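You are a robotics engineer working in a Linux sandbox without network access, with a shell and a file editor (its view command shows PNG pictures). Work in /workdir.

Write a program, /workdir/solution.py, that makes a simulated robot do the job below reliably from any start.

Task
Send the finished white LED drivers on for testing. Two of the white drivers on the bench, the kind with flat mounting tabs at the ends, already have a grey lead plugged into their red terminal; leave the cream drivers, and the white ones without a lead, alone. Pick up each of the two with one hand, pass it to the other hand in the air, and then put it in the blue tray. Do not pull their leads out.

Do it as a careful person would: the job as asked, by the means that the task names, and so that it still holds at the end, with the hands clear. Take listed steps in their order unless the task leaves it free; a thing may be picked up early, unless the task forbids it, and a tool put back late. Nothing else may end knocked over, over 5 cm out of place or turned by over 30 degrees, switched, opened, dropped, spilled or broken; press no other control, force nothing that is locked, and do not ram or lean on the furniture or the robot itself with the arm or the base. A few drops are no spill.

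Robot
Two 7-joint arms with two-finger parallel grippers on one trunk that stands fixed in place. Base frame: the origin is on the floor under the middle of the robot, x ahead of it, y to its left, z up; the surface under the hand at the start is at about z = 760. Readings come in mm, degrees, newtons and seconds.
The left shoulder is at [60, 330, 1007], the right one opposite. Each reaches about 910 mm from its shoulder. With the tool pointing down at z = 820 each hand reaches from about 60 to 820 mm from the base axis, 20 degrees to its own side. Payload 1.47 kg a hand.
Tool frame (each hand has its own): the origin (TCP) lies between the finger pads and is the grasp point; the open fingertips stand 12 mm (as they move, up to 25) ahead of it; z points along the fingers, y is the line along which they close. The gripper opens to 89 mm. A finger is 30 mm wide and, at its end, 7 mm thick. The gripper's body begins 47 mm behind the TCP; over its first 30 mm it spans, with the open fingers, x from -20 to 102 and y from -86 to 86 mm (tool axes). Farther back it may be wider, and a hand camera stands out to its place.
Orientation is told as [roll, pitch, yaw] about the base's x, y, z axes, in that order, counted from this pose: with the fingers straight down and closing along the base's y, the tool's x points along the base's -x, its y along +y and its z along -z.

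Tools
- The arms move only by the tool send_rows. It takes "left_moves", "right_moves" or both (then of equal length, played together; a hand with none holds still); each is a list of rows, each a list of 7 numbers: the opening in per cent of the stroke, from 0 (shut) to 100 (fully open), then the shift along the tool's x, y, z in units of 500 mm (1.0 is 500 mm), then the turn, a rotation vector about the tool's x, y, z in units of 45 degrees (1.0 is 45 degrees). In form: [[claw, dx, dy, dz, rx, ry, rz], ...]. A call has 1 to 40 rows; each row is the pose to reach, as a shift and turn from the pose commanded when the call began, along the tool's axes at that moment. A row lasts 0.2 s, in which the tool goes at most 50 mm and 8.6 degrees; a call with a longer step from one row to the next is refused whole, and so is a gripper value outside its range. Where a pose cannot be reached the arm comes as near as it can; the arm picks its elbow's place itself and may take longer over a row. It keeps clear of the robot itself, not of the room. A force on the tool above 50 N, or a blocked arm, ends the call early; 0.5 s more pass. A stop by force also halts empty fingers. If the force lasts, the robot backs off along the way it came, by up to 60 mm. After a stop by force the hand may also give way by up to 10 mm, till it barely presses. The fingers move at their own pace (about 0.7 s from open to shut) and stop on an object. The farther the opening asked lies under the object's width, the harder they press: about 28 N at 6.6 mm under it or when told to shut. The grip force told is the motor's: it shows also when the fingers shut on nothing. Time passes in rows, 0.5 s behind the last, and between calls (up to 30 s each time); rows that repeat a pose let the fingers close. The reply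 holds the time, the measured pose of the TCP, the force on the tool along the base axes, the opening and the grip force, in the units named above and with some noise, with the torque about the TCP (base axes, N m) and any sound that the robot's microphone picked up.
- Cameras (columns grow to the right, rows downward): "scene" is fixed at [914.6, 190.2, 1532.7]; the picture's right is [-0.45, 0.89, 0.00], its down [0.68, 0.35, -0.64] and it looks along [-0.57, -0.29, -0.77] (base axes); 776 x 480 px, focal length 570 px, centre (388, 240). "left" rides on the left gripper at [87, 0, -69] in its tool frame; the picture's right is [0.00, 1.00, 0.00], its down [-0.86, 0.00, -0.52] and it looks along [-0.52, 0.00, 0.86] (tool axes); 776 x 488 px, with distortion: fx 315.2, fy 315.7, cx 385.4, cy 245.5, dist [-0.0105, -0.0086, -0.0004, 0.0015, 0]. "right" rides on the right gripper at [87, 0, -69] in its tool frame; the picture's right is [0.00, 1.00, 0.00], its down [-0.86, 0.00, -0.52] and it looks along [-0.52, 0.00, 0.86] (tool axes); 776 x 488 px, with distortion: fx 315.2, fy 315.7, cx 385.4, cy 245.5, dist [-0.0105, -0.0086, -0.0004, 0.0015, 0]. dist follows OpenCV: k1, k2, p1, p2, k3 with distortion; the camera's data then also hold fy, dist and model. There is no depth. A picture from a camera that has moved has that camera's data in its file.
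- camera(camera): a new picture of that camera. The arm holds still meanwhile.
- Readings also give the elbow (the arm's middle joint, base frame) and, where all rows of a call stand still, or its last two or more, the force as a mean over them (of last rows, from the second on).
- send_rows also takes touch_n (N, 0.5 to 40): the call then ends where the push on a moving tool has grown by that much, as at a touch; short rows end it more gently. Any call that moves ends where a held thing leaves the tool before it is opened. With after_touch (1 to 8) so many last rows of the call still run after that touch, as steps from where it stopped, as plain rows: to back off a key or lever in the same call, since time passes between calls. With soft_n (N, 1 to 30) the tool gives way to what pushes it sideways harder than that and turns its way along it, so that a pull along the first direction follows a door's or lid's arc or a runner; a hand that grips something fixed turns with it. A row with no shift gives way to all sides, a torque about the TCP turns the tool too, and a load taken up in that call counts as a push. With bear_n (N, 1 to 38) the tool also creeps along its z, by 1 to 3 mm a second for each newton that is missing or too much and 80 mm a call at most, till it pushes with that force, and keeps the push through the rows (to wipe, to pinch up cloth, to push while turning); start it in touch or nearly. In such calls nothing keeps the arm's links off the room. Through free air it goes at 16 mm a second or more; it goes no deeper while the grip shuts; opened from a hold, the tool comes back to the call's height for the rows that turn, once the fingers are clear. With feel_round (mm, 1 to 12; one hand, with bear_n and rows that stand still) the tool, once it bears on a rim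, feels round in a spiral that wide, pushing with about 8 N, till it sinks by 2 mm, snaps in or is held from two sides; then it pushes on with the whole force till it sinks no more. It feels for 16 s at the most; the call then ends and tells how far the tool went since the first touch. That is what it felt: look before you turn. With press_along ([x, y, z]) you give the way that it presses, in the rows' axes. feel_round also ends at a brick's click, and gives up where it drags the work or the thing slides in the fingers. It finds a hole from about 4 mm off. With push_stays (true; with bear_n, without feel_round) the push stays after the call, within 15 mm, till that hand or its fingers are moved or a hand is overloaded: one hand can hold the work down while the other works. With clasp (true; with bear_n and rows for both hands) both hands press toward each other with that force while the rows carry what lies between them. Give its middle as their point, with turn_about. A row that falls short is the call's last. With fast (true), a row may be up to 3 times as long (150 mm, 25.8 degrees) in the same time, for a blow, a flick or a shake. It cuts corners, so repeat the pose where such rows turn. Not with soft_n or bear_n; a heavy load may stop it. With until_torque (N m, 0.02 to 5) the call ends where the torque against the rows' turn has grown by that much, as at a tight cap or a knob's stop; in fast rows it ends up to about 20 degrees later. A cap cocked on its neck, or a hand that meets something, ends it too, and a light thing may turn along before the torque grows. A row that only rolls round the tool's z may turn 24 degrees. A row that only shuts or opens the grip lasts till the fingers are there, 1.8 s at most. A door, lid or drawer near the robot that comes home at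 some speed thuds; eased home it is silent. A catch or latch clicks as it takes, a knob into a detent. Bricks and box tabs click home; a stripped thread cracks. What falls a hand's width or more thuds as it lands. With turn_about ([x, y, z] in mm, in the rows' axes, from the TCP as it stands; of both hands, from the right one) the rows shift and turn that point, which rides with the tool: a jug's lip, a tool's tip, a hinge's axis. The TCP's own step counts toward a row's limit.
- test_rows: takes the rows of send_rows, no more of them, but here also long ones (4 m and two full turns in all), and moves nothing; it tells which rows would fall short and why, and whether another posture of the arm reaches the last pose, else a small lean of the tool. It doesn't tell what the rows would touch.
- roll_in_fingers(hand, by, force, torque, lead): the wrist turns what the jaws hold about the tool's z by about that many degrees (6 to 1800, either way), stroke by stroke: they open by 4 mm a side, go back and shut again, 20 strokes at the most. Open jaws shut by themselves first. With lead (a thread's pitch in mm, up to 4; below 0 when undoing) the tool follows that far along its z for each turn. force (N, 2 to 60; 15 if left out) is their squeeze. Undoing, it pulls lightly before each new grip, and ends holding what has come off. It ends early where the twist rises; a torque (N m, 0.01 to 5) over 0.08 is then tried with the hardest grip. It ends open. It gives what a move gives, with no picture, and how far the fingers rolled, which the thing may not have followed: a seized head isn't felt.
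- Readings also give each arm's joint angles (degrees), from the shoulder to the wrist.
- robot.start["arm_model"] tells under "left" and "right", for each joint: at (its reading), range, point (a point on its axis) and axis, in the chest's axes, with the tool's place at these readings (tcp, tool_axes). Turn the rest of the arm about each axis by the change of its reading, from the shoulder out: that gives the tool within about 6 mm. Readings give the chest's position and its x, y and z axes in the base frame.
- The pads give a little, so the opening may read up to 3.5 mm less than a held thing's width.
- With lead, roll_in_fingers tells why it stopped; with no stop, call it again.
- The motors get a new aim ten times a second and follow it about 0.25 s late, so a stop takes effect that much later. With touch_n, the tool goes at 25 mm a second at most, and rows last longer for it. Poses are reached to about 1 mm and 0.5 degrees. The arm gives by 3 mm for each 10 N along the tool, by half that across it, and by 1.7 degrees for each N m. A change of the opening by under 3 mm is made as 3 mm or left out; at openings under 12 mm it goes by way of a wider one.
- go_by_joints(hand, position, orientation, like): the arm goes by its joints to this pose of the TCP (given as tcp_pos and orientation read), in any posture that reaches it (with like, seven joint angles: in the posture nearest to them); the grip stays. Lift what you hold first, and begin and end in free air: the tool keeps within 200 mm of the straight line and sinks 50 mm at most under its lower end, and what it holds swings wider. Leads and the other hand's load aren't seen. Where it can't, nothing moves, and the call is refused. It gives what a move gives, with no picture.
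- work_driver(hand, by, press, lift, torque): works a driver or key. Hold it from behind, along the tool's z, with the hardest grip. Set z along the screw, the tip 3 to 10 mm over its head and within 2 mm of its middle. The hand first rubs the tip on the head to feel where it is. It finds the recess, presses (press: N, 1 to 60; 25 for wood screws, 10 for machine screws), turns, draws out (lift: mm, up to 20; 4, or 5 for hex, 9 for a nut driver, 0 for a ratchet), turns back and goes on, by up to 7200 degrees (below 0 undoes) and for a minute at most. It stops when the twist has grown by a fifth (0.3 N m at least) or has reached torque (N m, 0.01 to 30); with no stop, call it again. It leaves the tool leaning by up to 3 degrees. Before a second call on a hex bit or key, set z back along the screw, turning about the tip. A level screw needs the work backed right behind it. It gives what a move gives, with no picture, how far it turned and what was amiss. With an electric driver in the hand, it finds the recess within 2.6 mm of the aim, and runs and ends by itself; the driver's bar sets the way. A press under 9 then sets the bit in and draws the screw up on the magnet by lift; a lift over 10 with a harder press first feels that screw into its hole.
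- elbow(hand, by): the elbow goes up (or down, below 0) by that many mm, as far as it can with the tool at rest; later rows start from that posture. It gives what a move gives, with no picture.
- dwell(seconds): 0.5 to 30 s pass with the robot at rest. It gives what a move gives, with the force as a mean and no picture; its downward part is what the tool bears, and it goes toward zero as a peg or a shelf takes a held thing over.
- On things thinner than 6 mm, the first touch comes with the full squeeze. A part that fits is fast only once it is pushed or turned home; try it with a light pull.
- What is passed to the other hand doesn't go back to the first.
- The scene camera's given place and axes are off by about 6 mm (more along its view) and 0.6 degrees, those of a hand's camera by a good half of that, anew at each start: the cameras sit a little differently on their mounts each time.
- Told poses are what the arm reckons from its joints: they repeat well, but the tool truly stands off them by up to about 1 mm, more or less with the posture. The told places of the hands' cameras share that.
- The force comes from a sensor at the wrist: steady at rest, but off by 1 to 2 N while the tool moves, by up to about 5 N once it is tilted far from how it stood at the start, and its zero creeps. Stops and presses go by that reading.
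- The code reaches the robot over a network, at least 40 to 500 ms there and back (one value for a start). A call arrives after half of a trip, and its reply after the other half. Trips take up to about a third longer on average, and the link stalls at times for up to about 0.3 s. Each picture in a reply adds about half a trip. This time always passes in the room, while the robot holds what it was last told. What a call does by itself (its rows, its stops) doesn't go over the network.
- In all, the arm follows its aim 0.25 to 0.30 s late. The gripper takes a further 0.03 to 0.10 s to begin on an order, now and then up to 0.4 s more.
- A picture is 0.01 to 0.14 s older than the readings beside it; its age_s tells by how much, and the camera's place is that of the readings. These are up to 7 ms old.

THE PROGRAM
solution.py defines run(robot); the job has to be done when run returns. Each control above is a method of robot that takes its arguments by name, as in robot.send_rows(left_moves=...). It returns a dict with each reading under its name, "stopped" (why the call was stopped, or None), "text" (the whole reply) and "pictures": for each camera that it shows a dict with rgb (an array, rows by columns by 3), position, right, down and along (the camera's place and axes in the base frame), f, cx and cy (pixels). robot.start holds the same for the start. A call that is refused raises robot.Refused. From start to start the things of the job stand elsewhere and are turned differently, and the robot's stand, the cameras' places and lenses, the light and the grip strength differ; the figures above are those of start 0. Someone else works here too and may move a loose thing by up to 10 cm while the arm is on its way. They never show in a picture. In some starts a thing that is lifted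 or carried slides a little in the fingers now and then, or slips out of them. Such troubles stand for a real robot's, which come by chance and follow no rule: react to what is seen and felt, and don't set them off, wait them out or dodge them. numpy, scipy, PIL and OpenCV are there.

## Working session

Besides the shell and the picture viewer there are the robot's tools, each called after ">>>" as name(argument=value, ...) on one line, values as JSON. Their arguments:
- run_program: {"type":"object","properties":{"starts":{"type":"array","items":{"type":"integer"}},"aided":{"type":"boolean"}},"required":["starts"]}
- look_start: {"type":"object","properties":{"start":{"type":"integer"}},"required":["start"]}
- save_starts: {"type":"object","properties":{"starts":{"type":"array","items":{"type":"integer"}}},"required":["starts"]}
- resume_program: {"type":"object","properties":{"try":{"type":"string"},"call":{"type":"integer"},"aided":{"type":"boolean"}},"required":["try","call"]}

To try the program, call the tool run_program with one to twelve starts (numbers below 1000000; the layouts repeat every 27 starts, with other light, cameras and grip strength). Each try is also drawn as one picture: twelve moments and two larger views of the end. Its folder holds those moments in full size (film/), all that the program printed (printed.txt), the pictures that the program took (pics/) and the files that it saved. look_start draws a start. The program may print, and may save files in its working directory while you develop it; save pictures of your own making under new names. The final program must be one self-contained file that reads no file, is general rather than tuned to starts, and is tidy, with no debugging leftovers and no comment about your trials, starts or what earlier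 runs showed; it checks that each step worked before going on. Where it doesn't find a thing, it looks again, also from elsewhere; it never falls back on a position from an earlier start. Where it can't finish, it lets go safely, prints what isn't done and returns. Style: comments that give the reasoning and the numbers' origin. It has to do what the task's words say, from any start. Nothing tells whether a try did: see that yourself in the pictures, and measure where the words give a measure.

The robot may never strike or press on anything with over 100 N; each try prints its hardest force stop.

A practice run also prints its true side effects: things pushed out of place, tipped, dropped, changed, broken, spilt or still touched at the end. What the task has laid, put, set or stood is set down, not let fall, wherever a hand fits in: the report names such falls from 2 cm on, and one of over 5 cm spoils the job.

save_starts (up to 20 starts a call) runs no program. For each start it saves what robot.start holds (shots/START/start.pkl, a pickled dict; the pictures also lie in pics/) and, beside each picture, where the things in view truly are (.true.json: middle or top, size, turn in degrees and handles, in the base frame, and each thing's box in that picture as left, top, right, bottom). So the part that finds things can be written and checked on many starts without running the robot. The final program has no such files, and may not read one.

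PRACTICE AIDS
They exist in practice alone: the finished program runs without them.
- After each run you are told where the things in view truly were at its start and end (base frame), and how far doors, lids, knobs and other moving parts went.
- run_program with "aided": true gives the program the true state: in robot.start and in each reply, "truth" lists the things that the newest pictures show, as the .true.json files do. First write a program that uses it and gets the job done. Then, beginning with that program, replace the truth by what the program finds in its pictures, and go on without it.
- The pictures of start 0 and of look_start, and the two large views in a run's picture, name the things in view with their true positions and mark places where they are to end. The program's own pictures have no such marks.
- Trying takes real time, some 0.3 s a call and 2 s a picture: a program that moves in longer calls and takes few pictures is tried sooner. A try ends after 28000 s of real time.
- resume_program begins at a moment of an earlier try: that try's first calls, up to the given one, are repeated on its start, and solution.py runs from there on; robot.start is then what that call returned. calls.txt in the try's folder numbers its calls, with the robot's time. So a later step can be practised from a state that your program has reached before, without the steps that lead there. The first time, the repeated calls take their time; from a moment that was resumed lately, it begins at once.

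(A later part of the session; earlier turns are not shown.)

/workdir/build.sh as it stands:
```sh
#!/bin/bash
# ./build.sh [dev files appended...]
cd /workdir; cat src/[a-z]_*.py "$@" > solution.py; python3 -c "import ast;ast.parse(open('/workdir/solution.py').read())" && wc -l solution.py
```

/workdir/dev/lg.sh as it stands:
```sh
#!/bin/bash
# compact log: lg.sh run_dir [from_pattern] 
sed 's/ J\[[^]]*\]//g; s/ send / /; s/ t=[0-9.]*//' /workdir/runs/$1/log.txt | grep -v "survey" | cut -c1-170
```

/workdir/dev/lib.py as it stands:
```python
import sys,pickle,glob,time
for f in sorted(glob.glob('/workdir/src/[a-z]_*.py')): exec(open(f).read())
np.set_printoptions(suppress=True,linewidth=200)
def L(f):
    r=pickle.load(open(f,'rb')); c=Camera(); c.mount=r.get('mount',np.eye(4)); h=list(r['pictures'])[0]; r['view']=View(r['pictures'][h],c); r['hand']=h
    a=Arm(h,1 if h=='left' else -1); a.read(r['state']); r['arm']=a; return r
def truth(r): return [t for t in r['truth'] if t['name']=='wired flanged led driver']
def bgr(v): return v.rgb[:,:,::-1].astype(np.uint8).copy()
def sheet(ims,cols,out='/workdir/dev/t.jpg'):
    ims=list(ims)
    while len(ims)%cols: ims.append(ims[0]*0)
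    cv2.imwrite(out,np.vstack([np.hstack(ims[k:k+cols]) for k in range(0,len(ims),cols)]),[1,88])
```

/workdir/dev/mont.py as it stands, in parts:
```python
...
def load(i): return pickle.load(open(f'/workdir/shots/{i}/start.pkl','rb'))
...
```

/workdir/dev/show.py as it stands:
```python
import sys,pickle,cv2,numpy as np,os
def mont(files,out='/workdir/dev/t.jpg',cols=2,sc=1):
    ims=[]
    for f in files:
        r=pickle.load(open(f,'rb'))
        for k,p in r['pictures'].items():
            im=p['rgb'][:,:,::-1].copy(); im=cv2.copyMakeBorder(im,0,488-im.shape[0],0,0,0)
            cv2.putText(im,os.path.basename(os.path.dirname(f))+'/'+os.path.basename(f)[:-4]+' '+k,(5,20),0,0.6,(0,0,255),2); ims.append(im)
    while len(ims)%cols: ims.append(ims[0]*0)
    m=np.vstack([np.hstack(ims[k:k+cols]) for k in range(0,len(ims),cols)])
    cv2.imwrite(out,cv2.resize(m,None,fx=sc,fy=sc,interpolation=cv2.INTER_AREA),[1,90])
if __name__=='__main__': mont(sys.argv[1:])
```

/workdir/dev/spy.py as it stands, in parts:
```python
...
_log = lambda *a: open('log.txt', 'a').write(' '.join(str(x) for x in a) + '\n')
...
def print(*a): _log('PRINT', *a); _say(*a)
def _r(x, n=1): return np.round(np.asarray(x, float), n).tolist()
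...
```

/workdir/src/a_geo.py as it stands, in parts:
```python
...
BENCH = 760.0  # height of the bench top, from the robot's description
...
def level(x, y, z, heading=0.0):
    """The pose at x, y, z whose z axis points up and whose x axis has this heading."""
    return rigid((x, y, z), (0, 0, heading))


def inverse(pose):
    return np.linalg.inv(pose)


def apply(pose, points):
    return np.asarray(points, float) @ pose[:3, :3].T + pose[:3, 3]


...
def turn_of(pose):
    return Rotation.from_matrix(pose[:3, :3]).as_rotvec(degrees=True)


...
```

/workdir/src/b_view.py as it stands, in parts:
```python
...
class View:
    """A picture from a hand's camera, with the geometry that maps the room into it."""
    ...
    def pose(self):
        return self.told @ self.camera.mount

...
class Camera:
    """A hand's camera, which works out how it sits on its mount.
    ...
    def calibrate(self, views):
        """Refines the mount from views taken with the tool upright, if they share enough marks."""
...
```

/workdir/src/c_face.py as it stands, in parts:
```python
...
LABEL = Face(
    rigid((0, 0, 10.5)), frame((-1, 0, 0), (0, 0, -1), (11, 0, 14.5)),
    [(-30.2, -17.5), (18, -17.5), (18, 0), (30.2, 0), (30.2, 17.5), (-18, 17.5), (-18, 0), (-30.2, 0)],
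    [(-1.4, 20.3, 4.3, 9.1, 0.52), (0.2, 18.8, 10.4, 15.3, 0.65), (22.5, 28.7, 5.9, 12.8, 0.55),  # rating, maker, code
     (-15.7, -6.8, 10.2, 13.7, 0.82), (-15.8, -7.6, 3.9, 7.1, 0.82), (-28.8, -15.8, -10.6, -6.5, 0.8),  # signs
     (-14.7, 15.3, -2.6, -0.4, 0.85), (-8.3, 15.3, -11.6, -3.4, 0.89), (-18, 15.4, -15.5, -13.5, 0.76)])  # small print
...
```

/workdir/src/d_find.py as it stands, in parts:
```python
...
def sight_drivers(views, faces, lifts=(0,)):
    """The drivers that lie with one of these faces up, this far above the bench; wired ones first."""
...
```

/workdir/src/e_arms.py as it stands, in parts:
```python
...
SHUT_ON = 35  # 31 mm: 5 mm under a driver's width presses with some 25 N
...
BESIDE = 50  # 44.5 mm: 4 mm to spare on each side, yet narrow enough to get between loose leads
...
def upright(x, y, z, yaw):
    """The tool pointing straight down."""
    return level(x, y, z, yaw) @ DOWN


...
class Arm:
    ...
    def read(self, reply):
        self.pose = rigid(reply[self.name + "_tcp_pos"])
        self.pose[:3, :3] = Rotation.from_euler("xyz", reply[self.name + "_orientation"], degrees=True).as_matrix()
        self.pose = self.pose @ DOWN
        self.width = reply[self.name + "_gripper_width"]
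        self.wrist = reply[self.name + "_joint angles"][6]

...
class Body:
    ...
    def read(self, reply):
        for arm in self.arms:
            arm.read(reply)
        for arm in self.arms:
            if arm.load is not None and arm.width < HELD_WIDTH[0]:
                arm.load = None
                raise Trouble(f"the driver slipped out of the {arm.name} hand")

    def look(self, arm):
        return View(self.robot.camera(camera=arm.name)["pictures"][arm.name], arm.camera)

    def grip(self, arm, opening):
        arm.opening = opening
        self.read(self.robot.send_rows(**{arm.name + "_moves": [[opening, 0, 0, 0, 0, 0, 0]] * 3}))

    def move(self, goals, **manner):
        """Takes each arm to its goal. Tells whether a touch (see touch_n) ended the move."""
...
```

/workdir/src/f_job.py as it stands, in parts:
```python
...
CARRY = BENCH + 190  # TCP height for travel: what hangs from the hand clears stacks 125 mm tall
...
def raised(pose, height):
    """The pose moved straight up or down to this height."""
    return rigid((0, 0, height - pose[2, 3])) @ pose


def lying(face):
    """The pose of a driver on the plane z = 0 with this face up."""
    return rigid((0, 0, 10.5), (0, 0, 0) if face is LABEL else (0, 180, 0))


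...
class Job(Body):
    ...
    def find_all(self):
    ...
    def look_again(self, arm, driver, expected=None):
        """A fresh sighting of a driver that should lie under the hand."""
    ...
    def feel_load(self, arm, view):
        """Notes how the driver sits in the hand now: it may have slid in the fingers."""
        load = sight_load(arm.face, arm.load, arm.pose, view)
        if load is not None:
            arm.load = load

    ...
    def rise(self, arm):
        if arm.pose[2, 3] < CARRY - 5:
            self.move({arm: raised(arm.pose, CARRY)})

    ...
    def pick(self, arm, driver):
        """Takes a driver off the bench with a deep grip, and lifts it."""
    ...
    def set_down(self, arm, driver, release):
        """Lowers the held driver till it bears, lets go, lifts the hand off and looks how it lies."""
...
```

>>> run_program(starts=[4], aided=true)

```text
start 4: the program ran to its end; ended at 185 s after 111 calls; force stops 1, the hardest at 66 N; side effects: none; picture: runs/016_start4/film.png
truly, at the start (base frame, mm): wired flanged led driver middle [505.0, 127.0, 770.0], turned -137.0 degrees; tray wired top [514.0, -341.0, 763.0], turned -99.0 degrees; wired flanged led driver middle [582.0, 222.0, 770.0], turned 147.0 degrees; terminal release button middle [493.0, 153.0, 775.0], slid to -0.0 (shut 0.0, open 2.0); output lead middle [502.0, 166.0, 772.0], turned -137.0 degrees; lead cable middle [522.0, 195.0, 772.0], turned to 1.6 degrees (shut 0.0, open 75.0); lead plug middle [512.0, 86.0, 769.0], turned to -1.4 degrees (shut 0.0, open 75.0); lead plug middle [542.0, 144.0, 764.0], turned to -0.9 degrees (shut 0.0, open 75.0); lead cable middle [498.0, 74.0, 762.0], turned to -0.6 degrees (shut 0.0, open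 75.0); lead plug middle [451.0, 51.0, 764.0], turned to -0.7 degrees (shut 0.0, open 75.0); lead plug middle [503.0, 64.0, 766.0], turned to -0.2 degrees (shut 0.0, open 75.0); output lead middle [536.0, 88.0, 762.0], turned -68.0 degrees; lead cable middle [561.0, 105.0, 767.0], turned to -1.2 degrees (shut 0.0, open 75.0); lead cable middle [549.0, 90.0, 765.0], turned to -0.2 degrees (shut 0.0, open 75.0); lead plug middle [551.0, 238.0, 766.0], turned to 0.4 degrees (shut 0.0, open 75.0); lead plug middle [532.0, 55.0, 768.0], turned to -0.5 degrees (shut 0.0, open 75.0)
truly, at the end (base frame, mm): wired flanged led driver middle [514.0, -295.0, 774.0], turned 81.0 degrees; tray wired top [514.0, -341.0, 763.0], turned -99.0 degrees; wired flanged led driver middle [592.0, 230.0, 792.0], turned 147.0 degrees; terminal release button middle [615.0, 241.0, 805.0], slid to -0.0 (shut 0.0, open 2.0); flanged led driver middle [605.0, 302.0, 834.0], turned 58.0 degrees; output lead middle [630.0, 237.0, 799.0], turned 147.0 degrees; flanged led driver middle [602.0, 307.0, 813.0], turned 52.0 degrees; flanged led driver middle [603.0, 306.0, 791.0], turned 33.0 degrees; lead cable middle [657.0, 220.0, 789.0], turned to 1.3 degrees (shut 0.0, open 75.0); flanged led driver middle [637.0, 340.0, 874.0], turned 32.0 degrees; flanged led driver middle [636.0, 342.0, 853.0], turned 32.0 degrees; flanged led driver middle [635.0, 338.0, 833.0], turned 34.0 degrees; flanged led driver middle [604.0, 303.0, 770.0], turned 30.0 degrees; flanged led driver middle [633.0, 336.0, 791.0], turned 30.0 degrees; flanged led driver middle [673.0, 353.0, 874.0], turned 32.0 degrees; flanged led driver middle [671.0, 356.0, 853.0], turned 32.0 degrees
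truly, parts that move: terminal release button slides from 0 (shut) to 2 (open) mm: -0 at the start, -0 to -0 on the way, -0 at the end; lead cable turns from 0 (shut) to 75 (open) degrees: 1.6 at the start, 1.5 to 1.6 on the way, 1.5 at the end; lead plug turns from 0 (shut) to 75 (open) degrees: -1.4 at the start, -1.4 to -1.4 on the way, -1.4 at the end; lead plug turns from 0 (shut) to 75 (open) degrees: -0.9 at the start, -0.9 to 0.1 on the way, 0.1 at the end; lead cable turns from 0 (shut) to 75 (open) degrees: -0.6 at the start, -0.6 to -0.6 on the way, -0.6 at the end; lead plug turns from 0 (shut) to 75 (open) degrees: -0.7 at the start, -0.7 to -0.6 on the way, -0.6 at the end; lead plug turns from 0 (shut) to 75 (open) degrees: -0.2 at the start, -0.2 to -0.2 on the way, -0.2 at the end; lead cable turns from 0 (shut) to 75 (open) degrees: -1.2 at the start, -1.2 to -1.2 on the way, -1.2 at the end
```

```bash
cd /workdir; grep -h RES runs/016*/log.txt
```

```text
RES 35:t112 driver slipped out of 0:t126 driver slipped out of 35:t141 driver slipped out of 0:t161 driver slipped out of 35:F16.0 t180 [1.0, -1.0, 1.0] 35:t183 left arm did not get 
```

```bash
cd /workdir; dev/lg.sh 016_start4 | sed -n '/^#55 /,$p' | grep -v "pic \|hover\|seen" | cut -c1-150 | head -60
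```

```text
#56 pick>park>rise r[545.9,-299.7,949.8][0,-3,171] w44.8 F[0,0,0] 
#57 pick>park r[398.8,-400.1,1000.1][0,0,180] w44.8 F[0,0,0] 
#63 pick l[589.2,232,815.5][-0,0,58] w44.8 F[-0,0,0] 
#64 pick l[588.7,232.4,784.5][0,-0,58] w44.8 F[0,0,0] 
#65 pick>grip l[588.6,232.5,785.4][0,-0,58] w36.4 F[-0,0,1] 
#66 pick>rise l[589,232.5,909.8][0,-0,58] w29.6 F[0,-0,0] ng left the tool; the commanded pose is now the measured one
#67 grip l[589,232.6,909.6][0,-0,58] w44.4 F[0,0,0] 
#73 pick l[587.5,234.6,815][-0,0,56] w44.8 F[-0,0,0] 
#74 pick l[587.4,235.1,784.3][-0,0,57] w44.4 F[0,0,0] 
#75 pick>grip l[587.4,235.3,785][-0,-0,57] w36.8 F[0,0,0] 
#76 pick>rise l[587.3,235.3,893.5][0,-0,57] w0.0 F[-0,0,0] ng left the tool; the commanded pose is now the measured one
#77 grip l[587,235.3,893.6][0,-0,57] w44.4 F[0,0,0] 
#83 pick l[588.1,234.3,814.9][0,0,56] w44.4 F[0,0,1] 
#84 pick l[588.2,235.3,785.5][0,0,56] w44.4 F[0,0,0] 
#85 pick>grip l[588.7,235,786.4][0,-0,57] w35.6 F[-0,0,3] 
#86 pick>rise l[588.8,235.3,949.4][-0,-0,57] w30.0 F[-0,0,0] ng left the tool; the commanded pose is now the measured one
#87 grip l[588.8,235.2,949.2][-0,-0,57] w44.8 F[0,0,0] 
#94 pick l[522.7,337.1,814.6][0,0,31] w44.8 F[0,0,0] 
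#95 pick l[524.1,337,785.4][0,0,31] w44.8 F[0,0,1] 
#96 pick>grip l[524.7,337,786.2][-0,-0,31] w35.6 F[-0,0,4] 
#97 pick>rise l[523.9,337.3,944.1][-0,-0,31] w0.0 F[-0,0,0] ng left the tool; the commanded pose is now the measured one
#98 grip l[524,337.3,944.4][-0,-0,31] w44.0 F[0,0,0] 
#104 pick l[541.5,358.4,815.2][0,0,16] w44.0 F[0,0,0] 
#105 pick l[540.8,357.6,785][0,-0,16] w44.0 F[0,-0,1] 
#106 pick>grip l[540.9,357,785.8][0,-0,16] w35.6 F[0,-0,3] 
#107 pick>rise l[541.5,357.9,950.2][0,-0,16] w35.6 F[0,-0,-0] 
     load ([7.0, 0.8, 19.5], [0.0, -1.0, -0.0])
#109 set_down l[600.9,243.6,869.8][-2,-2,54] w36.8 F[-0,-1,0]  after the stop); the commanded pose is now the measured one
#110 grip l[599,247.7,866.2][-2,-2,55] w44.4 F[0,-0,0] 
RES 35:t112 driver slipped out of 0:t126 driver slipped out of 35:t141 driver slipped out of 0:t161 driver slipped out of 35:F16.0 t180 [1.0, -1.0, 1.
END cpu 20
```

```bash
cd /workdir; cat > dev/lifts.py <<'E'

PACE = [35.0]
def _rise(self, arm):
    if arm.pose[2, 3] < CARRY - 5: self.move({arm: raised(arm.pose, CARRY)}, pace=PACE[0] if arm.load is not None else 35.0)
Job.rise = _rise
def _run(robot):
    job = Job(robot); job.find_all(); arm = job.giver; res = []
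    for d, y in zip(job.drivers, (-90, -20)):
        res.append('\n')
        for k in range(8):
            PACE[0] = (35.0, 8.0)[k % 2]
            try:
                job.pick(arm, d); f = robot.last['left_grasp_force']; w = arm.width
                goal = upright(job.meeting[0] + (20 if y < -50 else -40), y, CARRY, 180)
                job.move({arm: goal}); job.grip(arm, SHUT_ON)
                v = job.look(arm); t = min((t for t in SPY.truth if t['name'] == 'wired flanged led driver'), key=lambda t: np.linalg.norm(t['centre'] - arm.pose[:3, 3]))
                res.append(f"{PACE[0]:.0f}:F{f:.0f}w{w} {_r(apply(inverse(arm.pose), t['centre']) - arm.load[:3, 3], 0)[::2]}")
                job.feel_load(arm, v)
                job.set_down(arm, d, level(*goal[:2, 3], BENCH, 180) @ lying(arm.face) @ inverse(arm.load))
            except Trouble as e:
                res.append(f"{PACE[0]:.0f}:t{robot.last['time']:.0f}z{arm.pose[2,3]:.0f} {str(e)[11:19]}")
                job.grip(arm, BESIDE)
                try: job.rise(arm); job.look_again(arm, d)
                except Trouble: break
    _log('RES', *res)
E
./build.sh dev/spy.py dev/lifts.py
```

```text
1064 solution.py
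```

>>> run_program(starts=[4,7,12], aided=true)

```text
start 4: the program ran to its end; ended at 446 s after 275 calls; force stops 0; side effects: wired flanged led driver was let fall 4 cm into its place; picture: runs/017_start4/film.png
truly, at the start (base frame, mm): wired flanged led driver middle [505.0, 127.0, 770.0], turned -137.0 degrees; tray wired top [514.0, -341.0, 763.0], turned -99.0 degrees; wired flanged led driver middle [582.0, 222.0, 770.0], turned 147.0 degrees; terminal release button middle [493.0, 153.0, 775.0], slid to -0.0 (shut 0.0, open 2.0); output lead middle [502.0, 166.0, 772.0], turned -137.0 degrees; lead cable middle [522.0, 195.0, 772.0], turned to 1.6 degrees (shut 0.0, open 75.0); lead plug middle [512.0, 86.0, 769.0], turned to -1.4 degrees (shut 0.0, open 75.0); lead plug middle [542.0, 144.0, 764.0], turned to -0.9 degrees (shut 0.0, open 75.0); lead cable middle [498.0, 74.0, 762.0], turned to -0.6 degrees (shut 0.0, open 75.0); lead plug middle [451.0, 51.0, 764.0], turned to -0.7 degrees (shut 0.0, open 75.0); lead plug middle [503.0, 64.0, 766.0], turned to -0.2 degrees (shut 0.0, open 75.0); output lead middle [536.0, 88.0, 762.0], turned -68.0 degrees; lead cable middle [561.0, 105.0, 767.0], turned to -1.2 degrees (shut 0.0, open 75.0); lead cable middle [549.0, 90.0, 765.0], turned to -0.2 degrees (shut 0.0, open 75.0); lead plug middle [551.0, 238.0, 766.0], turned to 0.4 degrees (shut 0.0, open 75.0); lead plug middle [532.0, 55.0, 768.0], turned to -0.5 degrees (shut 0.0, open 75.0)
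truly, at the end (base frame, mm): wired flanged led driver middle [577.0, -103.0, 770.0], turned -88.0 degrees; tray wired top [514.0, -341.0, 763.0], turned -99.0 degrees; wired flanged led driver middle [504.0, -20.0, 777.0], turned -90.0 degrees; terminal release button middle [477.0, -11.0, 777.0], slid to -0.0 (shut 0.0, open 2.0); output lead middle [474.0, 5.0, 771.0], turned -90.0 degrees; lead cable middle [538.0, -46.0, 772.0], turned to 4.1 degrees (shut 0.0, open 75.0); lead plug middle [525.0, 5.0, 765.0], turned to -3.8 degrees (shut 0.0, open 75.0); lead cable middle [474.0, 38.0, 771.0], turned to 1.2 degrees (shut 0.0, open 75.0); output lead middle [546.0, -80.0, 772.0], turned -88.0 degrees; lead plug middle [531.0, 55.0, 768.0], turned to -0.5 degrees (shut 0.0, open 75.0); terminal release button middle [550.0, -96.0, 775.0], slid to -0.0 (shut 0.0, open 2.0); lead plug middle [503.0, 64.0, 766.0], turned to -0.2 degrees (shut 0.0, open 75.0); lead plug middle [451.0, 51.0, 764.0], turned to -0.9 degrees (shut 0.0, open 75.0); lead cable middle [498.0, 74.0, 762.0], turned to -0.8 degrees (shut 0.0, open 75.0); lead plug middle [596.0, -10.0, 765.0], turned to -0.8 degrees (shut 0.0, open 75.0); lead plug middle [473.0, 91.0, 766.0], turned to 0.3 degrees (shut 0.0, open 75.0)
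truly, parts that move: terminal release button slides from 0 (shut) to 2 (open) mm: -0 at the start, -0 to -0 on the way, -0 at the end; lead cable turns from 0 (shut) to 75 (open) degrees: 1.6 at the start, 1.5 to 1.6 on the way, 1.5 at the end; lead plug turns from 0 (shut) to 75 (open) degrees: -1.4 at the start, -1.4 to -1.4 on the way, -1.4 at the end; lead plug turns from 0 (shut) to 75 (open) degrees: -0.9 at the start, -0.9 to 0.1 on the way, 0.1 at the end; lead cable turns from 0 (shut) to 75 (open) degrees: -0.6 at the start, -0.8 to -0.6 on the way, -0.8 at the end; lead plug turns from 0 (shut) to 75 (open) degrees: -0.7 at the start, -1 to -0.6 on the way, -0.9 at the end; lead plug turns from 0 (shut) to 75 (open) degrees: -0.2 at the start, -0.2 to -0.2 on the way, -0.2 at the end; lead cable turns from 0 (shut) to 75 (open) degrees: -1.2 at the start, -1.2 to -1.2 on the way, -1.2 at the end

start 7: the program crashed; ended at 45 s after 20 calls; force stops 0; side effects: none; picture: runs/017_start7/film.png
truly, at the start (base frame, mm): wired flanged led driver middle [555.0, 127.0, 770.0], turned -137.0 degrees; tray wired top [583.0, -298.0, 763.0], turned 116.0 degrees; wired flanged led driver middle [632.0, 222.0, 770.0], turned 147.0 degrees; flanged led driver middle [684.0, 335.0, 874.0], turned 30.0 degrees; flanged led driver middle [655.0, 302.0, 833.0], turned 27.0 degrees; flanged led driver middle [683.0, 337.0, 853.0], turned 30.0 degrees; flanged led driver middle [653.0, 305.0, 812.0], turned 28.0 degrees; flanged led driver middle [720.0, 350.0, 874.0], turned 30.0 degrees; flanged led driver middle [683.0, 336.0, 833.0], turned 30.0 degrees; flanged led driver middle [718.0, 353.0, 853.0], turned 29.0 degrees; flanged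 led driver middle [654.0, 303.0, 791.0], turned 28.0 degrees; flanged led driver middle [682.0, 338.0, 812.0], turned 31.0 degrees; terminal release button middle [654.0, 240.0, 775.0], slid to -0.0 (shut 0.0, open 2.0); flanged led driver middle [716.0, 356.0, 833.0], turned 29.0 degrees; lead plug middle [601.0, 238.0, 766.0], turned to 0.4 degrees (shut 0.0, open 75.0); lead cable middle [572.0, 195.0, 772.0], turned to 1.6 degrees (shut 0.0, open 75.0)
truly, at the end (base frame, mm): wired flanged led driver middle [555.0, 127.0, 770.0], turned -137.0 degrees; tray wired top [583.0, -298.0, 763.0], turned 116.0 degrees; wired flanged led driver middle [632.0, 222.0, 770.0], turned 147.0 degrees; flanged led driver middle [684.0, 335.0, 874.0], turned 30.0 degrees; flanged led driver middle [683.0, 337.0, 853.0], turned 30.0 degrees; flanged led driver middle [655.0, 302.0, 833.0], turned 27.0 degrees; flanged led driver middle [720.0, 350.0, 874.0], turned 30.0 degrees; flanged led driver middle [683.0, 336.0, 833.0], turned 30.0 degrees; flanged led driver middle [653.0, 305.0, 812.0], turned 28.0 degrees; flanged led driver middle [718.0, 353.0, 853.0], turned 29.0 degrees; flanged led driver middle [682.0, 338.0, 812.0], turned 31.0 degrees; flanged led driver middle [716.0, 356.0, 833.0], turned 29.0 degrees; flanged led driver middle [654.0, 303.0, 791.0], turned 28.0 degrees; flanged led driver middle [764.0, 356.0, 874.0], turned 28.0 degrees; flanged led driver middle [683.0, 336.0, 791.0], turned 30.0 degrees; flanged led driver middle [717.0, 355.0, 812.0], turned 30.0 degrees
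truly, parts that move: terminal release button slides from 0 (shut) to 2 (open) mm: -0 at the start, -0 to -0 on the way, -0 at the end; lead plug turns from 0 (shut) to 75 (open) degrees: 0.4 at the start, 0.4 to 0.4 on the way, 0.4 at the end; lead cable turns from 0 (shut) to 75 (open) degrees: 1.6 at the start, 1.6 to 1.6 on the way, 1.6 at the end; lead cable turns from 0 (shut) to 75 (open) degrees: 1.6 at the start, 1.6 to 1.6 on the way, 1.6 at the end; lead plug turns from 0 (shut) to 75 (open) degrees: 0.4 at the start, 0.4 to 0.4 on the way, 0.4 at the end; lead plug turns from 0 (shut) to 75 (open) degrees: -0.9 at the start, -0.9 to -0.9 on the way, -0.9 at the end; lead plug turns from 0 (shut) to 75 (open) degrees: -1.4 at the start, -1.4 to -1.4 on the way, -1.4 at the end; lead cable turns from 0 (shut) to 75 (open) degrees: -1.2 at the start, -1.2 to -1.2 on the way, -1.2 at the end
Traceback (most recent call last):
  File "solution.py", line 1037, in run
    try: _run(SPY)
         ~~~~^^^^^
  File "solution.py", line 1046, in _run
    job = Job(robot); job.find_all(); arm = job.giver; res = []
                      ~~~~~~~~~~~~^^
  File "solution.py", line 696, in find_all
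    for fresh in self.sweeps():
                 ~~~~~~~~~~~^^
  File "solution.py", line 692, in sweeps
    yield self.survey({arm: (x, arm.side * y) for arm in self.arms})
          ~~~~~~~~~~~^^^^^^^^^^^^^^^^^^^^^^^^^^^^^^^^^^^^^^^^^^^^^^^
  File "solution.py", line 681, in survey
    self.move({arm: upright(x, y, PASS, arm.side * yaw) for arm, (x, y) in spots.items()})
    ~~~~~~~~~^^^^^^^^^^^^^^^^^^^^^^^^^^^^^^^^^^^^^^^^^^^^^^^^^^^^^^^^^^^^^^^^^^^^^^^^^^^^^
  File "solution.py", line 610, in move
    raise Trouble(f"the {short[0].name} arm did not get where it should ({stopped or 'out of reach'})")
<run_path>.Trouble: the right arm did not get where it should (out of reach)

start 12: the program ran to its end; ended at 536 s after 272 calls; force stops 0; side effects: none; picture: runs/017_start12/film.png
truly, at the start (base frame, mm): wired flanged led driver middle [455.0, 127.0, 770.0], turned -137.0 degrees; tray wired top [477.0, -384.0, 763.0], turned 135.0 degrees; wired flanged led driver middle [532.0, 222.0, 770.0], turned 147.0 degrees; TO TEST tray middle [477.0, -384.0, 780.0], turned 135.0 degrees; lead plug middle [462.0, 86.0, 769.0], turned to -1.4 degrees (shut 0.0, open 75.0); terminal screwdriver middle [660.0, -332.0, 768.0], turned -78.0 degrees; terminal release button middle [443.0, 153.0, 775.0], slid to -0.0 (shut 0.0, open 2.0); lead plug middle [482.0, 55.0, 768.0], turned to -0.5 degrees (shut 0.0, open 75.0); lead plug middle [453.0, 64.0, 766.0], turned to -0.2 degrees (shut 0.0, open 75.0); lead cable middle [448.0, 74.0, 762.0], turned to -0.6 degrees (shut 0.0, open 75.0); lead cable middle [499.0, 90.0, 765.0], turned to -0.2 degrees (shut 0.0, open 75.0); lead cable middle [511.0, 105.0, 767.0], turned to -1.2 degrees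 (shut 0.0, open 75.0); output lead middle [486.0, 88.0, 762.0], turned -68.0 degrees; output lead middle [452.0, 166.0, 772.0], turned -137.0 degrees; lead plug middle [499.0, 76.0, 764.0], turned to 0.0 degrees (shut 0.0, open 75.0); lead cable middle [523.0, 88.0, 768.0], turned to -1.0 degrees (shut 0.0, open 75.0)
truly, at the end (base frame, mm): wired flanged led driver middle [531.0, -106.0, 770.0], turned -87.0 degrees; tray wired top [477.0, -384.0, 763.0], turned 135.0 degrees; wired flanged led driver middle [449.0, -20.0, 776.0], turned -90.0 degrees; terminal release button middle [422.0, -11.0, 776.0], slid to -0.0 (shut 0.0, open 2.0); output lead middle [419.0, 5.0, 771.0], turned -90.0 degrees; lead cable middle [491.0, -50.0, 772.0], turned to 3.8 degrees (shut 0.0, open 75.0); lead plug middle [477.0, 1.0, 765.0], turned to -3.3 degrees (shut 0.0, open 75.0); lead cable middle [419.0, 38.0, 771.0], turned to 1.1 degrees (shut 0.0, open 75.0); output lead middle [500.0, -83.0, 772.0], turned -87.0 degrees; lead plug middle [482.0, 55.0, 768.0], turned to -0.5 degrees (shut 0.0, open 75.0); lead plug middle [453.0, 64.0, 766.0], turned to -0.3 degrees (shut 0.0, open 75.0); lead plug middle [401.0, 50.0, 764.0], turned to 0.1 degrees (shut 0.0, open 75.0); terminal release button middle [504.0, -99.0, 775.0], slid to -0.0 (shut 0.0, open 2.0); lead cable middle [448.0, 73.0, 763.0], turned to -0.0 degrees (shut 0.0, open 75.0); lead plug middle [546.0, -10.0, 765.0], turned to -0.8 degrees (shut 0.0, open 75.0); lead plug middle [499.0, 76.0, 764.0], turned to 0.0 degrees (shut 0.0, open 75.0)
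truly, parts that move: lead plug turns from 0 (shut) to 75 (open) degrees: -1.4 at the start, -1.4 to -1.3 on the way, -1.3 at the end; terminal release button slides from 0 (shut) to 2 (open) mm: -0 at the start, -0 to -0 on the way, -0 at the end; lead plug turns from 0 (shut) to 75 (open) degrees: -0.5 at the start, -0.5 to -0.5 on the way, -0.5 at the end; lead plug turns from 0 (shut) to 75 (open) degrees: -0.2 at the start, -0.3 to -0.2 on the way, -0.3 at the end; lead cable turns from 0 (shut) to 75 (open) degrees: -0.6 at the start, -0.9 to -0 on the way, -0 at the end; lead cable turns from 0 (shut) to 75 (open) degrees: -0.2 at the start, -0.2 to -0.2 on the way, -0.2 at the end; lead cable turns from 0 (shut) to 75 (open) degrees: -1.2 at the start, -1.2 to -1.2 on the way, -1.2 at the end; lead plug turns from 0 (shut) to 75 (open) degrees: 0 at the start, 0 to 0 on the way, 0 at the end
```

```bash
cd /workdir; grep -A2 RES runs/017*/log.txt | sed 's/\.0//g; s/runs.017_//; s/.log.txt//'
```

```text
start12:RES 
start12- 35:t75z918 slipped  8:F18w35.7 [-0, 3] 35:F16w35.7 [-0, -0] 8:F16w35.7 [-1, 1] 35:F16w35.7 [-0, 0] 8:F16w35.7 [-0, -0] 35:F16w35.7 [-1, 1] 8:F16w35.7 [1, 0] 
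start12- 35:F16w35.7 [1, 0] 8:F16w36.8 [0, -1] 35:F16w36.8 [-0, -1] 8:F16w36.8 [-0, -2] 35:F16w36.8 [1, -1] 8:t468z913 slipped  35:t491z950 slipped  8:F16w37.1 [1, -3]
--
start4:RES 
start4- 35:F16w36.8 [0, 1] 8:F17w36.8 [-2, -0] 35:F18w35.6 [-1, -1] 8:t138z876 slipped  35:F19w35.6 [-2, 1] 8:F17w36.8 [-2, 1] 35:F18w35.6 [-1, -0] 8:F16w35.6 [-1, -0] 
start4- 35:F17w36.8 [1, 0] 8:t289z871 slipped  35:F16w36.8 [-1, -0] 8:F16w36.8 [-1, -1] 35:F16w36.8 [-1, -1] 8:F17w36.8 [-1, -1] 35:F16w36.8 [-2, 0] 8:F16w37.2 [-1, -1]
```

```bash
cd /workdir; cut -c1-200 runs/017_start7/log.txt | grep -v " pic " | head -34 | sed 's/ send find_all>sweeps>survey//'; grep "set_down>grip" runs/017_start4/log.txt | awk '{print $1,$5}' | sed 's/\]\[.*//' | tr '\n' ' '
```

```text
#3 t=1.8 l[520.4,200,979.7][0,0,0] w88.8 F[-0,0,0] J[-33,1,49,113,-1,65,-163] r[520.6,-200.6,979.8][0,0,-0] w88.8 F[-0,-0,0] J[116,-36,-83,110,-37,77,-135] 
#6 t=5.2 l[519.9,199.9,980.3][0,0,90] w88.8 F[0,-0,-0] J[-29,1,45,113,-1,65,-73] r[520.2,-199.6,980.2][-0,0,-90] w88.8 F[0,0,-0] J[114,-14,-92,112,-15,67,-62] 
#9 t=8.8 l[519.8,200,980.1][-0,0,-180] w88.8 F[-0,-0,-0] J[-25,1,41,113,-1,65,16] r[519.1,-199.6,979.9][0,0,180] w88.8 F[0,0,0] J[119,-4,-102,113,-5,65,20] 
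     tray ([584.4, -297.8], 116.3)
#12 t=31.5 l[589.9,330.5,979.5][0,0,180] w88.8 F[-0,-1,-0] J[-36,13,40,101,-9,68,6] r[590.5,-330.3,980.6][0,0,-180] w88.8 F[0,-0,0] J[124,-22,-115,100,-21,70,14] 
#15 t=34.8 l[590.2,329.5,980.1][0,0,90] w88.8 F[0,-1,-0] J[-46,17,52,100,-14,69,-80] r[590.4,-329.8,980.2][0,-0,-90] w88.8 F[0,-0,-0] J[117,-33,-100,99,-34,76,-66] 
#18 t=39.6 l[590.3,329.6,979.7][-0,-0,-128] w88.8 F[0,0,0] J[-28,13,31,100,-7,68,57] r[590.1,-329.9,979.5][-0,0,127] w88.8 F[0,0,-0] J[131,-17,-125,101,-15,69,63] 
#19 t=43.8 l[590.2,330.2,980][0,0,0] w88.8 F[-0,-0,-0] J[28,12,-31,101,6,68,175] r[589.6,-331.6,980][1,-0,5] w88.8 F[0,-0,-0] J[174,-10,-174,101,0,67,175] 
#20 t=44.5 l[590.2,330.2,979.6][0,0,-0] w88.8 F[-0,0,0] J[28,12,-31,101,6,68,175] r[590.2,-329.5,979.9][1,-0,5] w88.8 F[0,-0,-0] J[174,-11,-174,101,0,67,175] 
Traceback (most recent call last):
  File "solution.py", line 1037, in run
    try: _run(SPY)
         ~~~~^^^^^
  File "solution.py", line 1046, in _run
    job = Job(robot); job.find_all(); arm = job.giver; res = []
                      ~~~~~~~~~~~~^^
  File "solution.py", line 696, in find_all
    for fresh in self.sweeps():
                 ~~~~~~~~~~~^^
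  File "solution.py", line 692, in sweeps
    yield self.survey({arm: (x, arm.side * y) for arm in self.arms})
          ~~~~~~~~~~~^^^^^^^^^^^^^^^^^^^^^^^^^^^^^^^^^^^^^^^^^^^^^^^
  File "solution.py", line 681, in survey
    self.move({arm: upright(x, y, PASS, arm.side * yaw) for arm, (x, y) in spots.items()})
    ~~~~~~~~~^^^^^^^^^^^^^^^^^^^^^^^^^^^^^^^^^^^^^^^^^^^^^^^^^^^^^^^^^^^^^^^^^^^^^^^^^^^^^
  File "solution.py", line 610, in move
    raise Trouble(f"the {short[0].name} arm did not get where it should ({stopped or 'out of reach'})")
<run_path>.Trouble: the right arm did not get where it should (out of reach)

#41 l[560.5,-89.6,787 #57 l[561.1,-89.4,786.4 #73 l[557.1,-90.2,787.4 #100 l[556.4,-90.3,787.2 #116 l[560.3,-90.3,786 #132 l[557.3,-90.9,787.7 #148 l[558.2,-90.7,787.1 #166 l[499,-20.9,788.2 #193 l[493.3,-20.8,788.4 #209 l[492.9,-20.3,788.8 #225 l[494.7,-19.9,791 #241 l[494.3,-19.8,790.6 #257 l[494.6,-20.3,791 #273 l[494.4,-19.4,797.8 
```

```bash
cd /workdir; printf 'def run(robot):\n    robot.dwell(seconds=1)\n' > solution.py; dev/lg.sh 017_start4 | grep -B1 -A1 "left the tool" | cut -c1-90; dev/lg.sh 017_start4 | tail -9 | cut -c1-130 | head -7; python3 dev/show.py runs/017_start7/0[2,4,6]_l.pkl runs/017_start7/03_r.pkl
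```

```text
#82 pick>grip l[556.9,-89.5,785.7][0,0,180] w35.6 F[-0,0,3] 
#83 pick l[557.7,-89.2,875.5][-0,-0,180] w30.0 F[1,-0,0] ng left the tool; the commanded p
#84 grip l[557.9,-89.1,875.3][-0,-0,180] w44.0 F[0,0,0] 
--
#175 pick>grip l[497.4,-18.8,789.7][7,10,-180] w36.8 F[-0,-0,0] 
#176 pick l[498,-18.5,870.8][8,10,-180] w30.4 F[-0,-0,0] ng left the tool; the commanded p
#177 grip l[498,-18.5,871][8,10,-180] w44.4 F[-0,0,0] 
#272 set_down l[494.8,-18.6,798.1][0,1,-180] w35.6 F[0,0,1] ose now lies on the row's line, as far along as the tool got
#273 set_down>grip l[494.4,-19.4,797.8][0,1,-180] w44.8 F[0,0,0] 
#274 set_down l[494.1,-19.6,907.9][0,0,-180] w44.8 F[0,0,0] 
#275 pic 72_l set_down>look_again
     seen LABEL [504.9, -19.2, 775.4] hd 180 tilt 9 m 0.89 lead 0.14 err [0.9, 0.8, -1.6]
RES 
 35:F16w36.8 [0.0, 1.0] 8:F17w36.8 [-2.0, -0.0] 35:F18w35.6 [-1.0, -1.0] 8:t138z876 slipped  35:F19w35.6 [-2.0, 1.0] 8:F17w36.8 [-
```

>>> resume_program(try="017_start4", call=150)

```text
start 4: the program ran to its end; ended at 243 s after 1 calls; force stops 0; side effects: wired flanged led driver was let fall 4 cm into its place; picture: runs/018_start4/film.png
truly, at the start (base frame, mm): wired flanged led driver middle [505.0, 127.0, 770.0], turned -137.0 degrees; tray wired top [514.0, -341.0, 763.0], turned -99.0 degrees; wired flanged led driver middle [582.0, 222.0, 770.0], turned 147.0 degrees; terminal release button middle [493.0, 153.0, 775.0], slid to -0.0 (shut 0.0, open 2.0); output lead middle [502.0, 166.0, 772.0], turned -137.0 degrees; lead cable middle [522.0, 195.0, 772.0], turned to 1.6 degrees (shut 0.0, open 75.0); lead plug middle [512.0, 86.0, 769.0], turned to -1.4 degrees (shut 0.0, open 75.0); lead plug middle [542.0, 144.0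, 764.0], turned to -0.9 degrees (shut 0.0, open 75.0); lead cable middle [498.0, 74.0, 762.0], turned to -0.6 degrees (shut 0.0, open 75.0); lead plug middle [451.0, 51.0, 764.0], turned to -0.7 degrees (shut 0.0, open 75.0); lead plug middle [503.0, 64.0, 766.0], turned to -0.2 degrees (shut 0.0, open 75.0); output lead middle [536.0, 88.0, 762.0], turned -68.0 degrees; lead cable middle [561.0, 105.0, 767.0], turned to -1.2 degrees (shut 0.0, open 75.0); lead cable middle [549.0, 90.0, 765.0], turned to -0.2 degrees (shut 0.0, open 75.0); lead plug middle [551.0, 238.0, 766.0], turned to 0.4 degrees (shut 0.0, open 75.0); lead plug middle [532.0, 55.0, 768.0], turned to -0.5 degrees (shut 0.0, open 75.0)
truly, at the end (base frame, mm): wired flanged led driver middle [568.0, -91.0, 770.0], turned -90.0 degrees; tray wired top [514.0, -341.0, 763.0], turned -99.0 degrees; wired flanged led driver middle [582.0, 222.0, 770.0], turned 147.0 degrees; terminal release button middle [542.0, -82.0, 775.0], slid to -0.0 (shut 0.0, open 2.0); output lead middle [539.0, -66.0, 772.0], turned -90.0 degrees; lead cable middle [531.0, -32.0, 772.0], turned to 1.5 degrees (shut 0.0, open 75.0); lead plug middle [596.0, -10.0, 765.0], turned to -0.8 degrees (shut 0.0, open 75.0); lead plug middle [520.0, 19.0, 766.0], turned to 0.5 degrees (shut 0.0, open 75.0); lead plug middle [636.0, -5.0, 764.0], turned to -0.1 degrees (shut 0.0, open 75.0); lead cable middle [642.0, 16.0, 768.0], turned to -0.8 degrees (shut 0.0, open 75.0); lead plug middle [531.0, 55.0, 768.0], turned to -0.5 degrees (shut 0.0, open 75.0); lead plug middle [503.0, 64.0, 766.0], turned to -0.2 degrees (shut 0.0, open 75.0); lead plug middle [549.0, 76.0, 764.0], turned to 0.0 degrees (shut 0.0, open 75.0);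 output lead middle [675.0, 37.0, 764.0], turned -58.0 degrees; lead cable middle [666.0, 39.0, 763.0], turned to -0.1 degrees (shut 0.0, open 75.0); lead cable middle [498.0, 74.0, 762.0], turned to -0.6 degrees (shut 0.0, open 75.0)
truly, parts that move: terminal release button slides from 0 (shut) to 2 (open) mm: -0 at the start, -0 to -0 on the way, -0 at the end; lead cable turns from 0 (shut) to 75 (open) degrees: 1.6 at the start, 1.5 to 1.6 on the way, 1.5 at the end; lead plug turns from 0 (shut) to 75 (open) degrees: -1.4 at the start, -1.4 to -1.4 on the way, -1.4 at the end; lead plug turns from 0 (shut) to 75 (open) degrees: -0.9 at the start, -0.9 to 0.1 on the way, 0.1 at the end; lead cable turns from 0 (shut) to 75 (open) degrees: -0.6 at the start, -0.6 to -0.6 on the way, -0.6 at the end; lead plug turns from 0 (shut) to 75 (open) degrees: -0.7 at the start, -0.7 to -0.6 on the way, -0.6 at the end; lead plug turns from 0 (shut) to 75 (open) degrees: -0.2 at the start, -0.2 to -0.2 on the way, -0.2 at the end; lead cable turns from 0 (shut) to 75 (open) degrees: -1.2 at the start, -1.2 to -1.2 on the way, -1.2 at the end
```

View /workdir/dev/t.jpg

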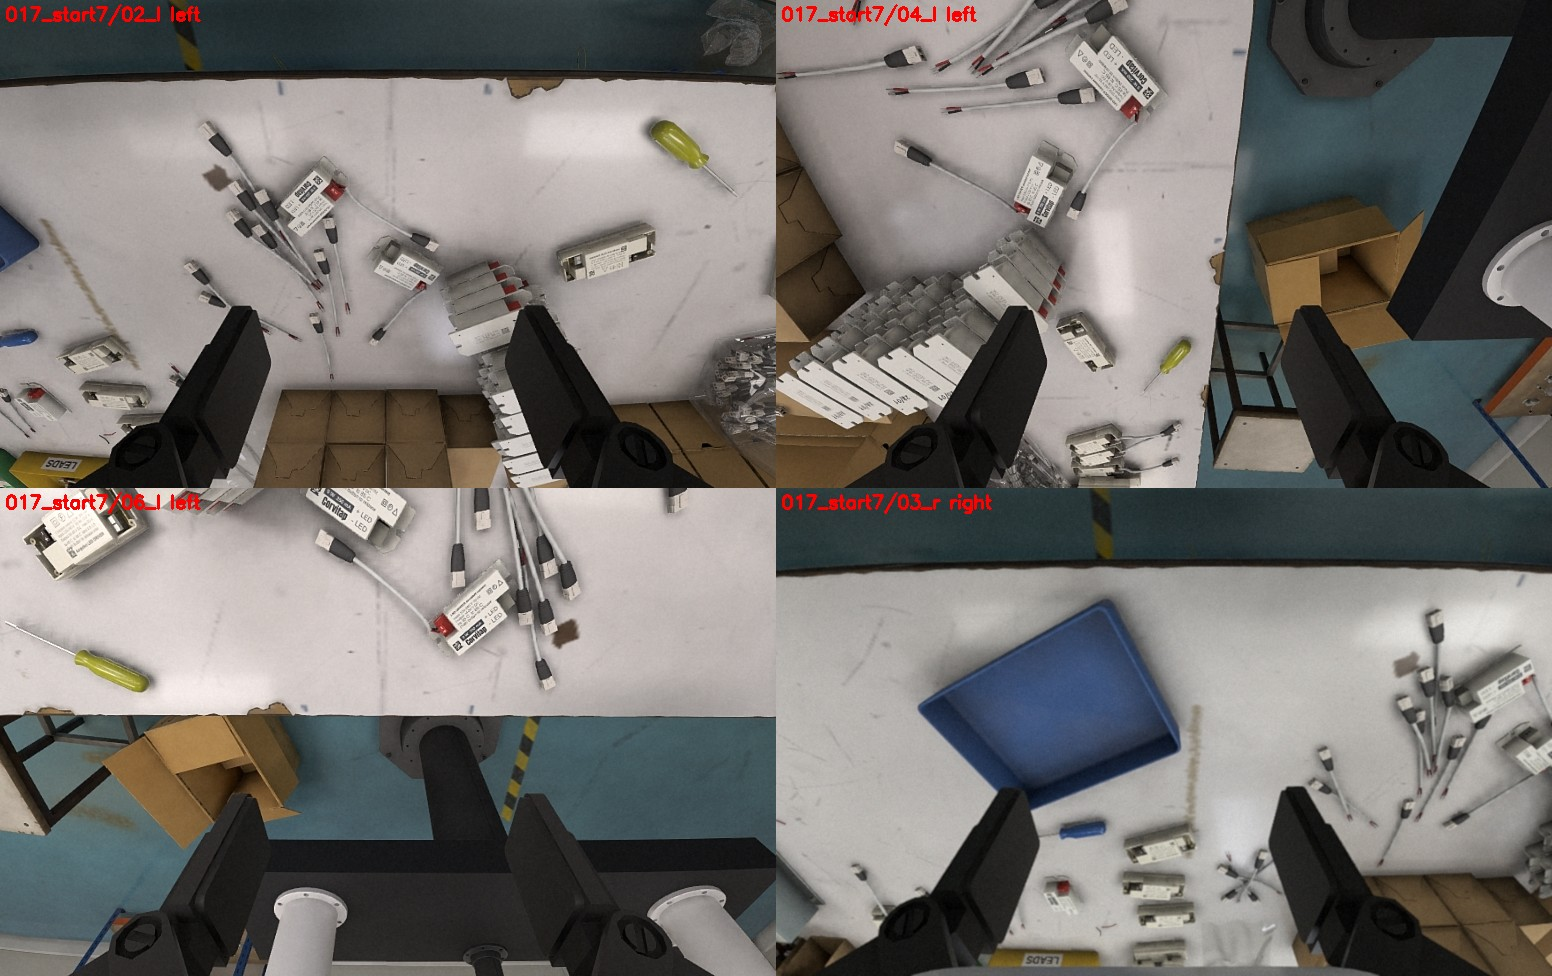

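>>> resume_program(try="017_start4", call=85)

```text
start 4: the program ran to its end; ended at 142 s after 1 calls; force stops 0; side effects: wired flanged led driver was let fall 4 cm into its place; picture: runs/019_start4/film.png
truly, at the start (base frame, mm): wired flanged led driver middle [505.0, 127.0, 770.0], turned -137.0 degrees; tray wired top [514.0, -341.0, 763.0], turned -99.0 degrees; wired flanged led driver middle [582.0, 222.0, 770.0], turned 147.0 degrees; terminal release button middle [493.0, 153.0, 775.0], slid to -0.0 (shut 0.0, open 2.0); output lead middle [502.0, 166.0, 772.0], turned -137.0 degrees; lead cable middle [522.0, 195.0, 772.0], turned to 1.6 degrees (shut 0.0, open 75.0); lead plug middle [512.0, 86.0, 769.0], turned to -1.4 degrees (shut 0.0, open 75.0); lead plug middle [542.0, 144.0, 764.0], turned to -0.9 degrees (shut 0.0, open 75.0); lead cable middle [498.0, 74.0, 762.0], turned to -0.6 degrees (shut 0.0, open 75.0); lead plug middle [451.0, 51.0, 764.0], turned to -0.7 degrees (shut 0.0, open 75.0); lead plug middle [503.0, 64.0, 766.0], turned to -0.2 degrees (shut 0.0, open 75.0); output lead middle [536.0, 88.0, 762.0], turned -68.0 degrees; lead cable middle [561.0, 105.0, 767.0], turned to -1.2 degrees (shut 0.0, open 75.0); lead cable middle [549.0, 90.0, 765.0], turned to -0.2 degrees (shut 0.0, open 75.0); lead plug middle [551.0, 238.0, 766.0], turned to 0.4 degrees (shut 0.0, open 75.0); lead plug middle [532.0, 55.0, 768.0], turned to -0.5 degrees (shut 0.0, open 75.0)
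truly, at the end (base frame, mm): wired flanged led driver middle [565.0, -88.0, 770.0], turned -90.0 degrees; tray wired top [514.0, -341.0, 763.0], turned -99.0 degrees; wired flanged led driver middle [582.0, 222.0, 770.0], turned 147.0 degrees; terminal release button middle [538.0, -79.0, 775.0], slid to -0.0 (shut 0.0, open 2.0); output lead middle [535.0, -63.0, 772.0], turned -90.0 degrees; lead cable middle [527.0, -30.0, 772.0], turned to 1.7 degrees (shut 0.0, open 75.0); lead plug middle [596.0, -10.0, 765.0], turned to -0.8 degrees (shut 0.0, open 75.0); lead plug middle [514.0, 21.0, 766.0], turned to 0.2 degrees (shut 0.0, open 75.0); lead plug middle [636.0, -5.0, 764.0], turned to -0.1 degrees (shut 0.0, open 75.0); lead cable middle [642.0, 16.0, 768.0], turned to -0.8 degrees (shut 0.0, open 75.0); lead plug middle [531.0, 55.0, 768.0], turned to -0.5 degrees (shut 0.0, open 75.0); lead plug middle [503.0, 64.0, 766.0], turned to -0.2 degrees (shut 0.0, open 75.0); lead plug middle [549.0, 76.0, 764.0], turned to 0.0 degrees (shut 0.0, open 75.0); output lead middle [675.0, 37.0, 764.0], turned -58.0 degrees; lead cable middle [666.0, 39.0, 763.0], turned to -0.1 degrees (shut 0.0, open 75.0); lead cable middle [572.0, 88.0, 768.0], turned to -1.0 degrees (shut 0.0, open 75.0)
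truly, parts that move: terminal release button slides from 0 (shut) to 2 (open) mm: -0 at the start, -0 to -0 on the way, -0 at the end; lead cable turns from 0 (shut) to 75 (open) degrees: 1.6 at the start, 1.5 to 1.6 on the way, 1.5 at the end; lead plug turns from 0 (shut) to 75 (open) degrees: -1.4 at the start, -1.4 to -1.4 on the way, -1.4 at the end; lead plug turns from 0 (shut) to 75 (open) degrees: -0.9 at the start, -0.9 to 0.1 on the way, 0.1 at the end; lead cable turns from 0 (shut) to 75 (open) degrees: -0.6 at the start, -0.6 to -0.6 on the way, -0.6 at the end; lead plug turns from 0 (shut) to 75 (open) degrees: -0.7 at the start, -0.7 to -0.6 on the way, -0.6 at the end; lead plug turns from 0 (shut) to 75 (open) degrees: -0.2 at the start, -0.2 to -0.2 on the way, -0.2 at the end; lead cable turns from 0 (shut) to 75 (open) degrees: -1.2 at the start, -1.2 to -1.2 on the way, -1.2 at the end
```

```bash
cd /workdir; grep -c seen runs/017_start7/log.txt; cat > dev/t1.py <<'E'
exec(open('/workdir/dev/lib.py').read())
for run in ('017_start7','013_start7'):
  for h,ids in (('l',(0,2,4,6)),('r',(1,3,5,7))):
    c=Camera(); vs=[View(L(f'runs/{run}/{i:02d}_{h}.pkl')['pictures']['left' if h=='l' else 'right'],c) for i in ids]
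    c.calibrate(vs); print(run,h,c.calibrated,[len(p[1]) for p in c.pairs],c.mount[:3,3].round(1),turn_of(c.mount).round(2))
    print([(s.centre.round(),round(s.match,2),round(s.lead,2)) for s in sight_drivers(vs[1:],[LABEL])])
E
python3 dev/t1.py
```

```text
0
017_start7 l False [169, 121, 111, 115, 74, 84] [  -0.5 -126.1  208.1] [-0.45  0.05  0.25]
[]
017_start7 r True [124, 33, 24, 52, 37, 30] [ 2.8  1.5 -2.8] [-0.35  0.29 -0.2 ]
[]
013_start7 l True [188, 104, 100, 108, 81, 95] [-1.  -0.7  0.2] [-0.5   0.16  0.01]
[(array([632., 222., 768.]), 0.92, 0.15), (array([554., 126., 771.]), 0.89, 0.19)]
013_start7 r True [112, 31, 22, 41, 39, 23] [ 3.   1.7 -1.5] [-0.33  0.18  0.01]
[]
```

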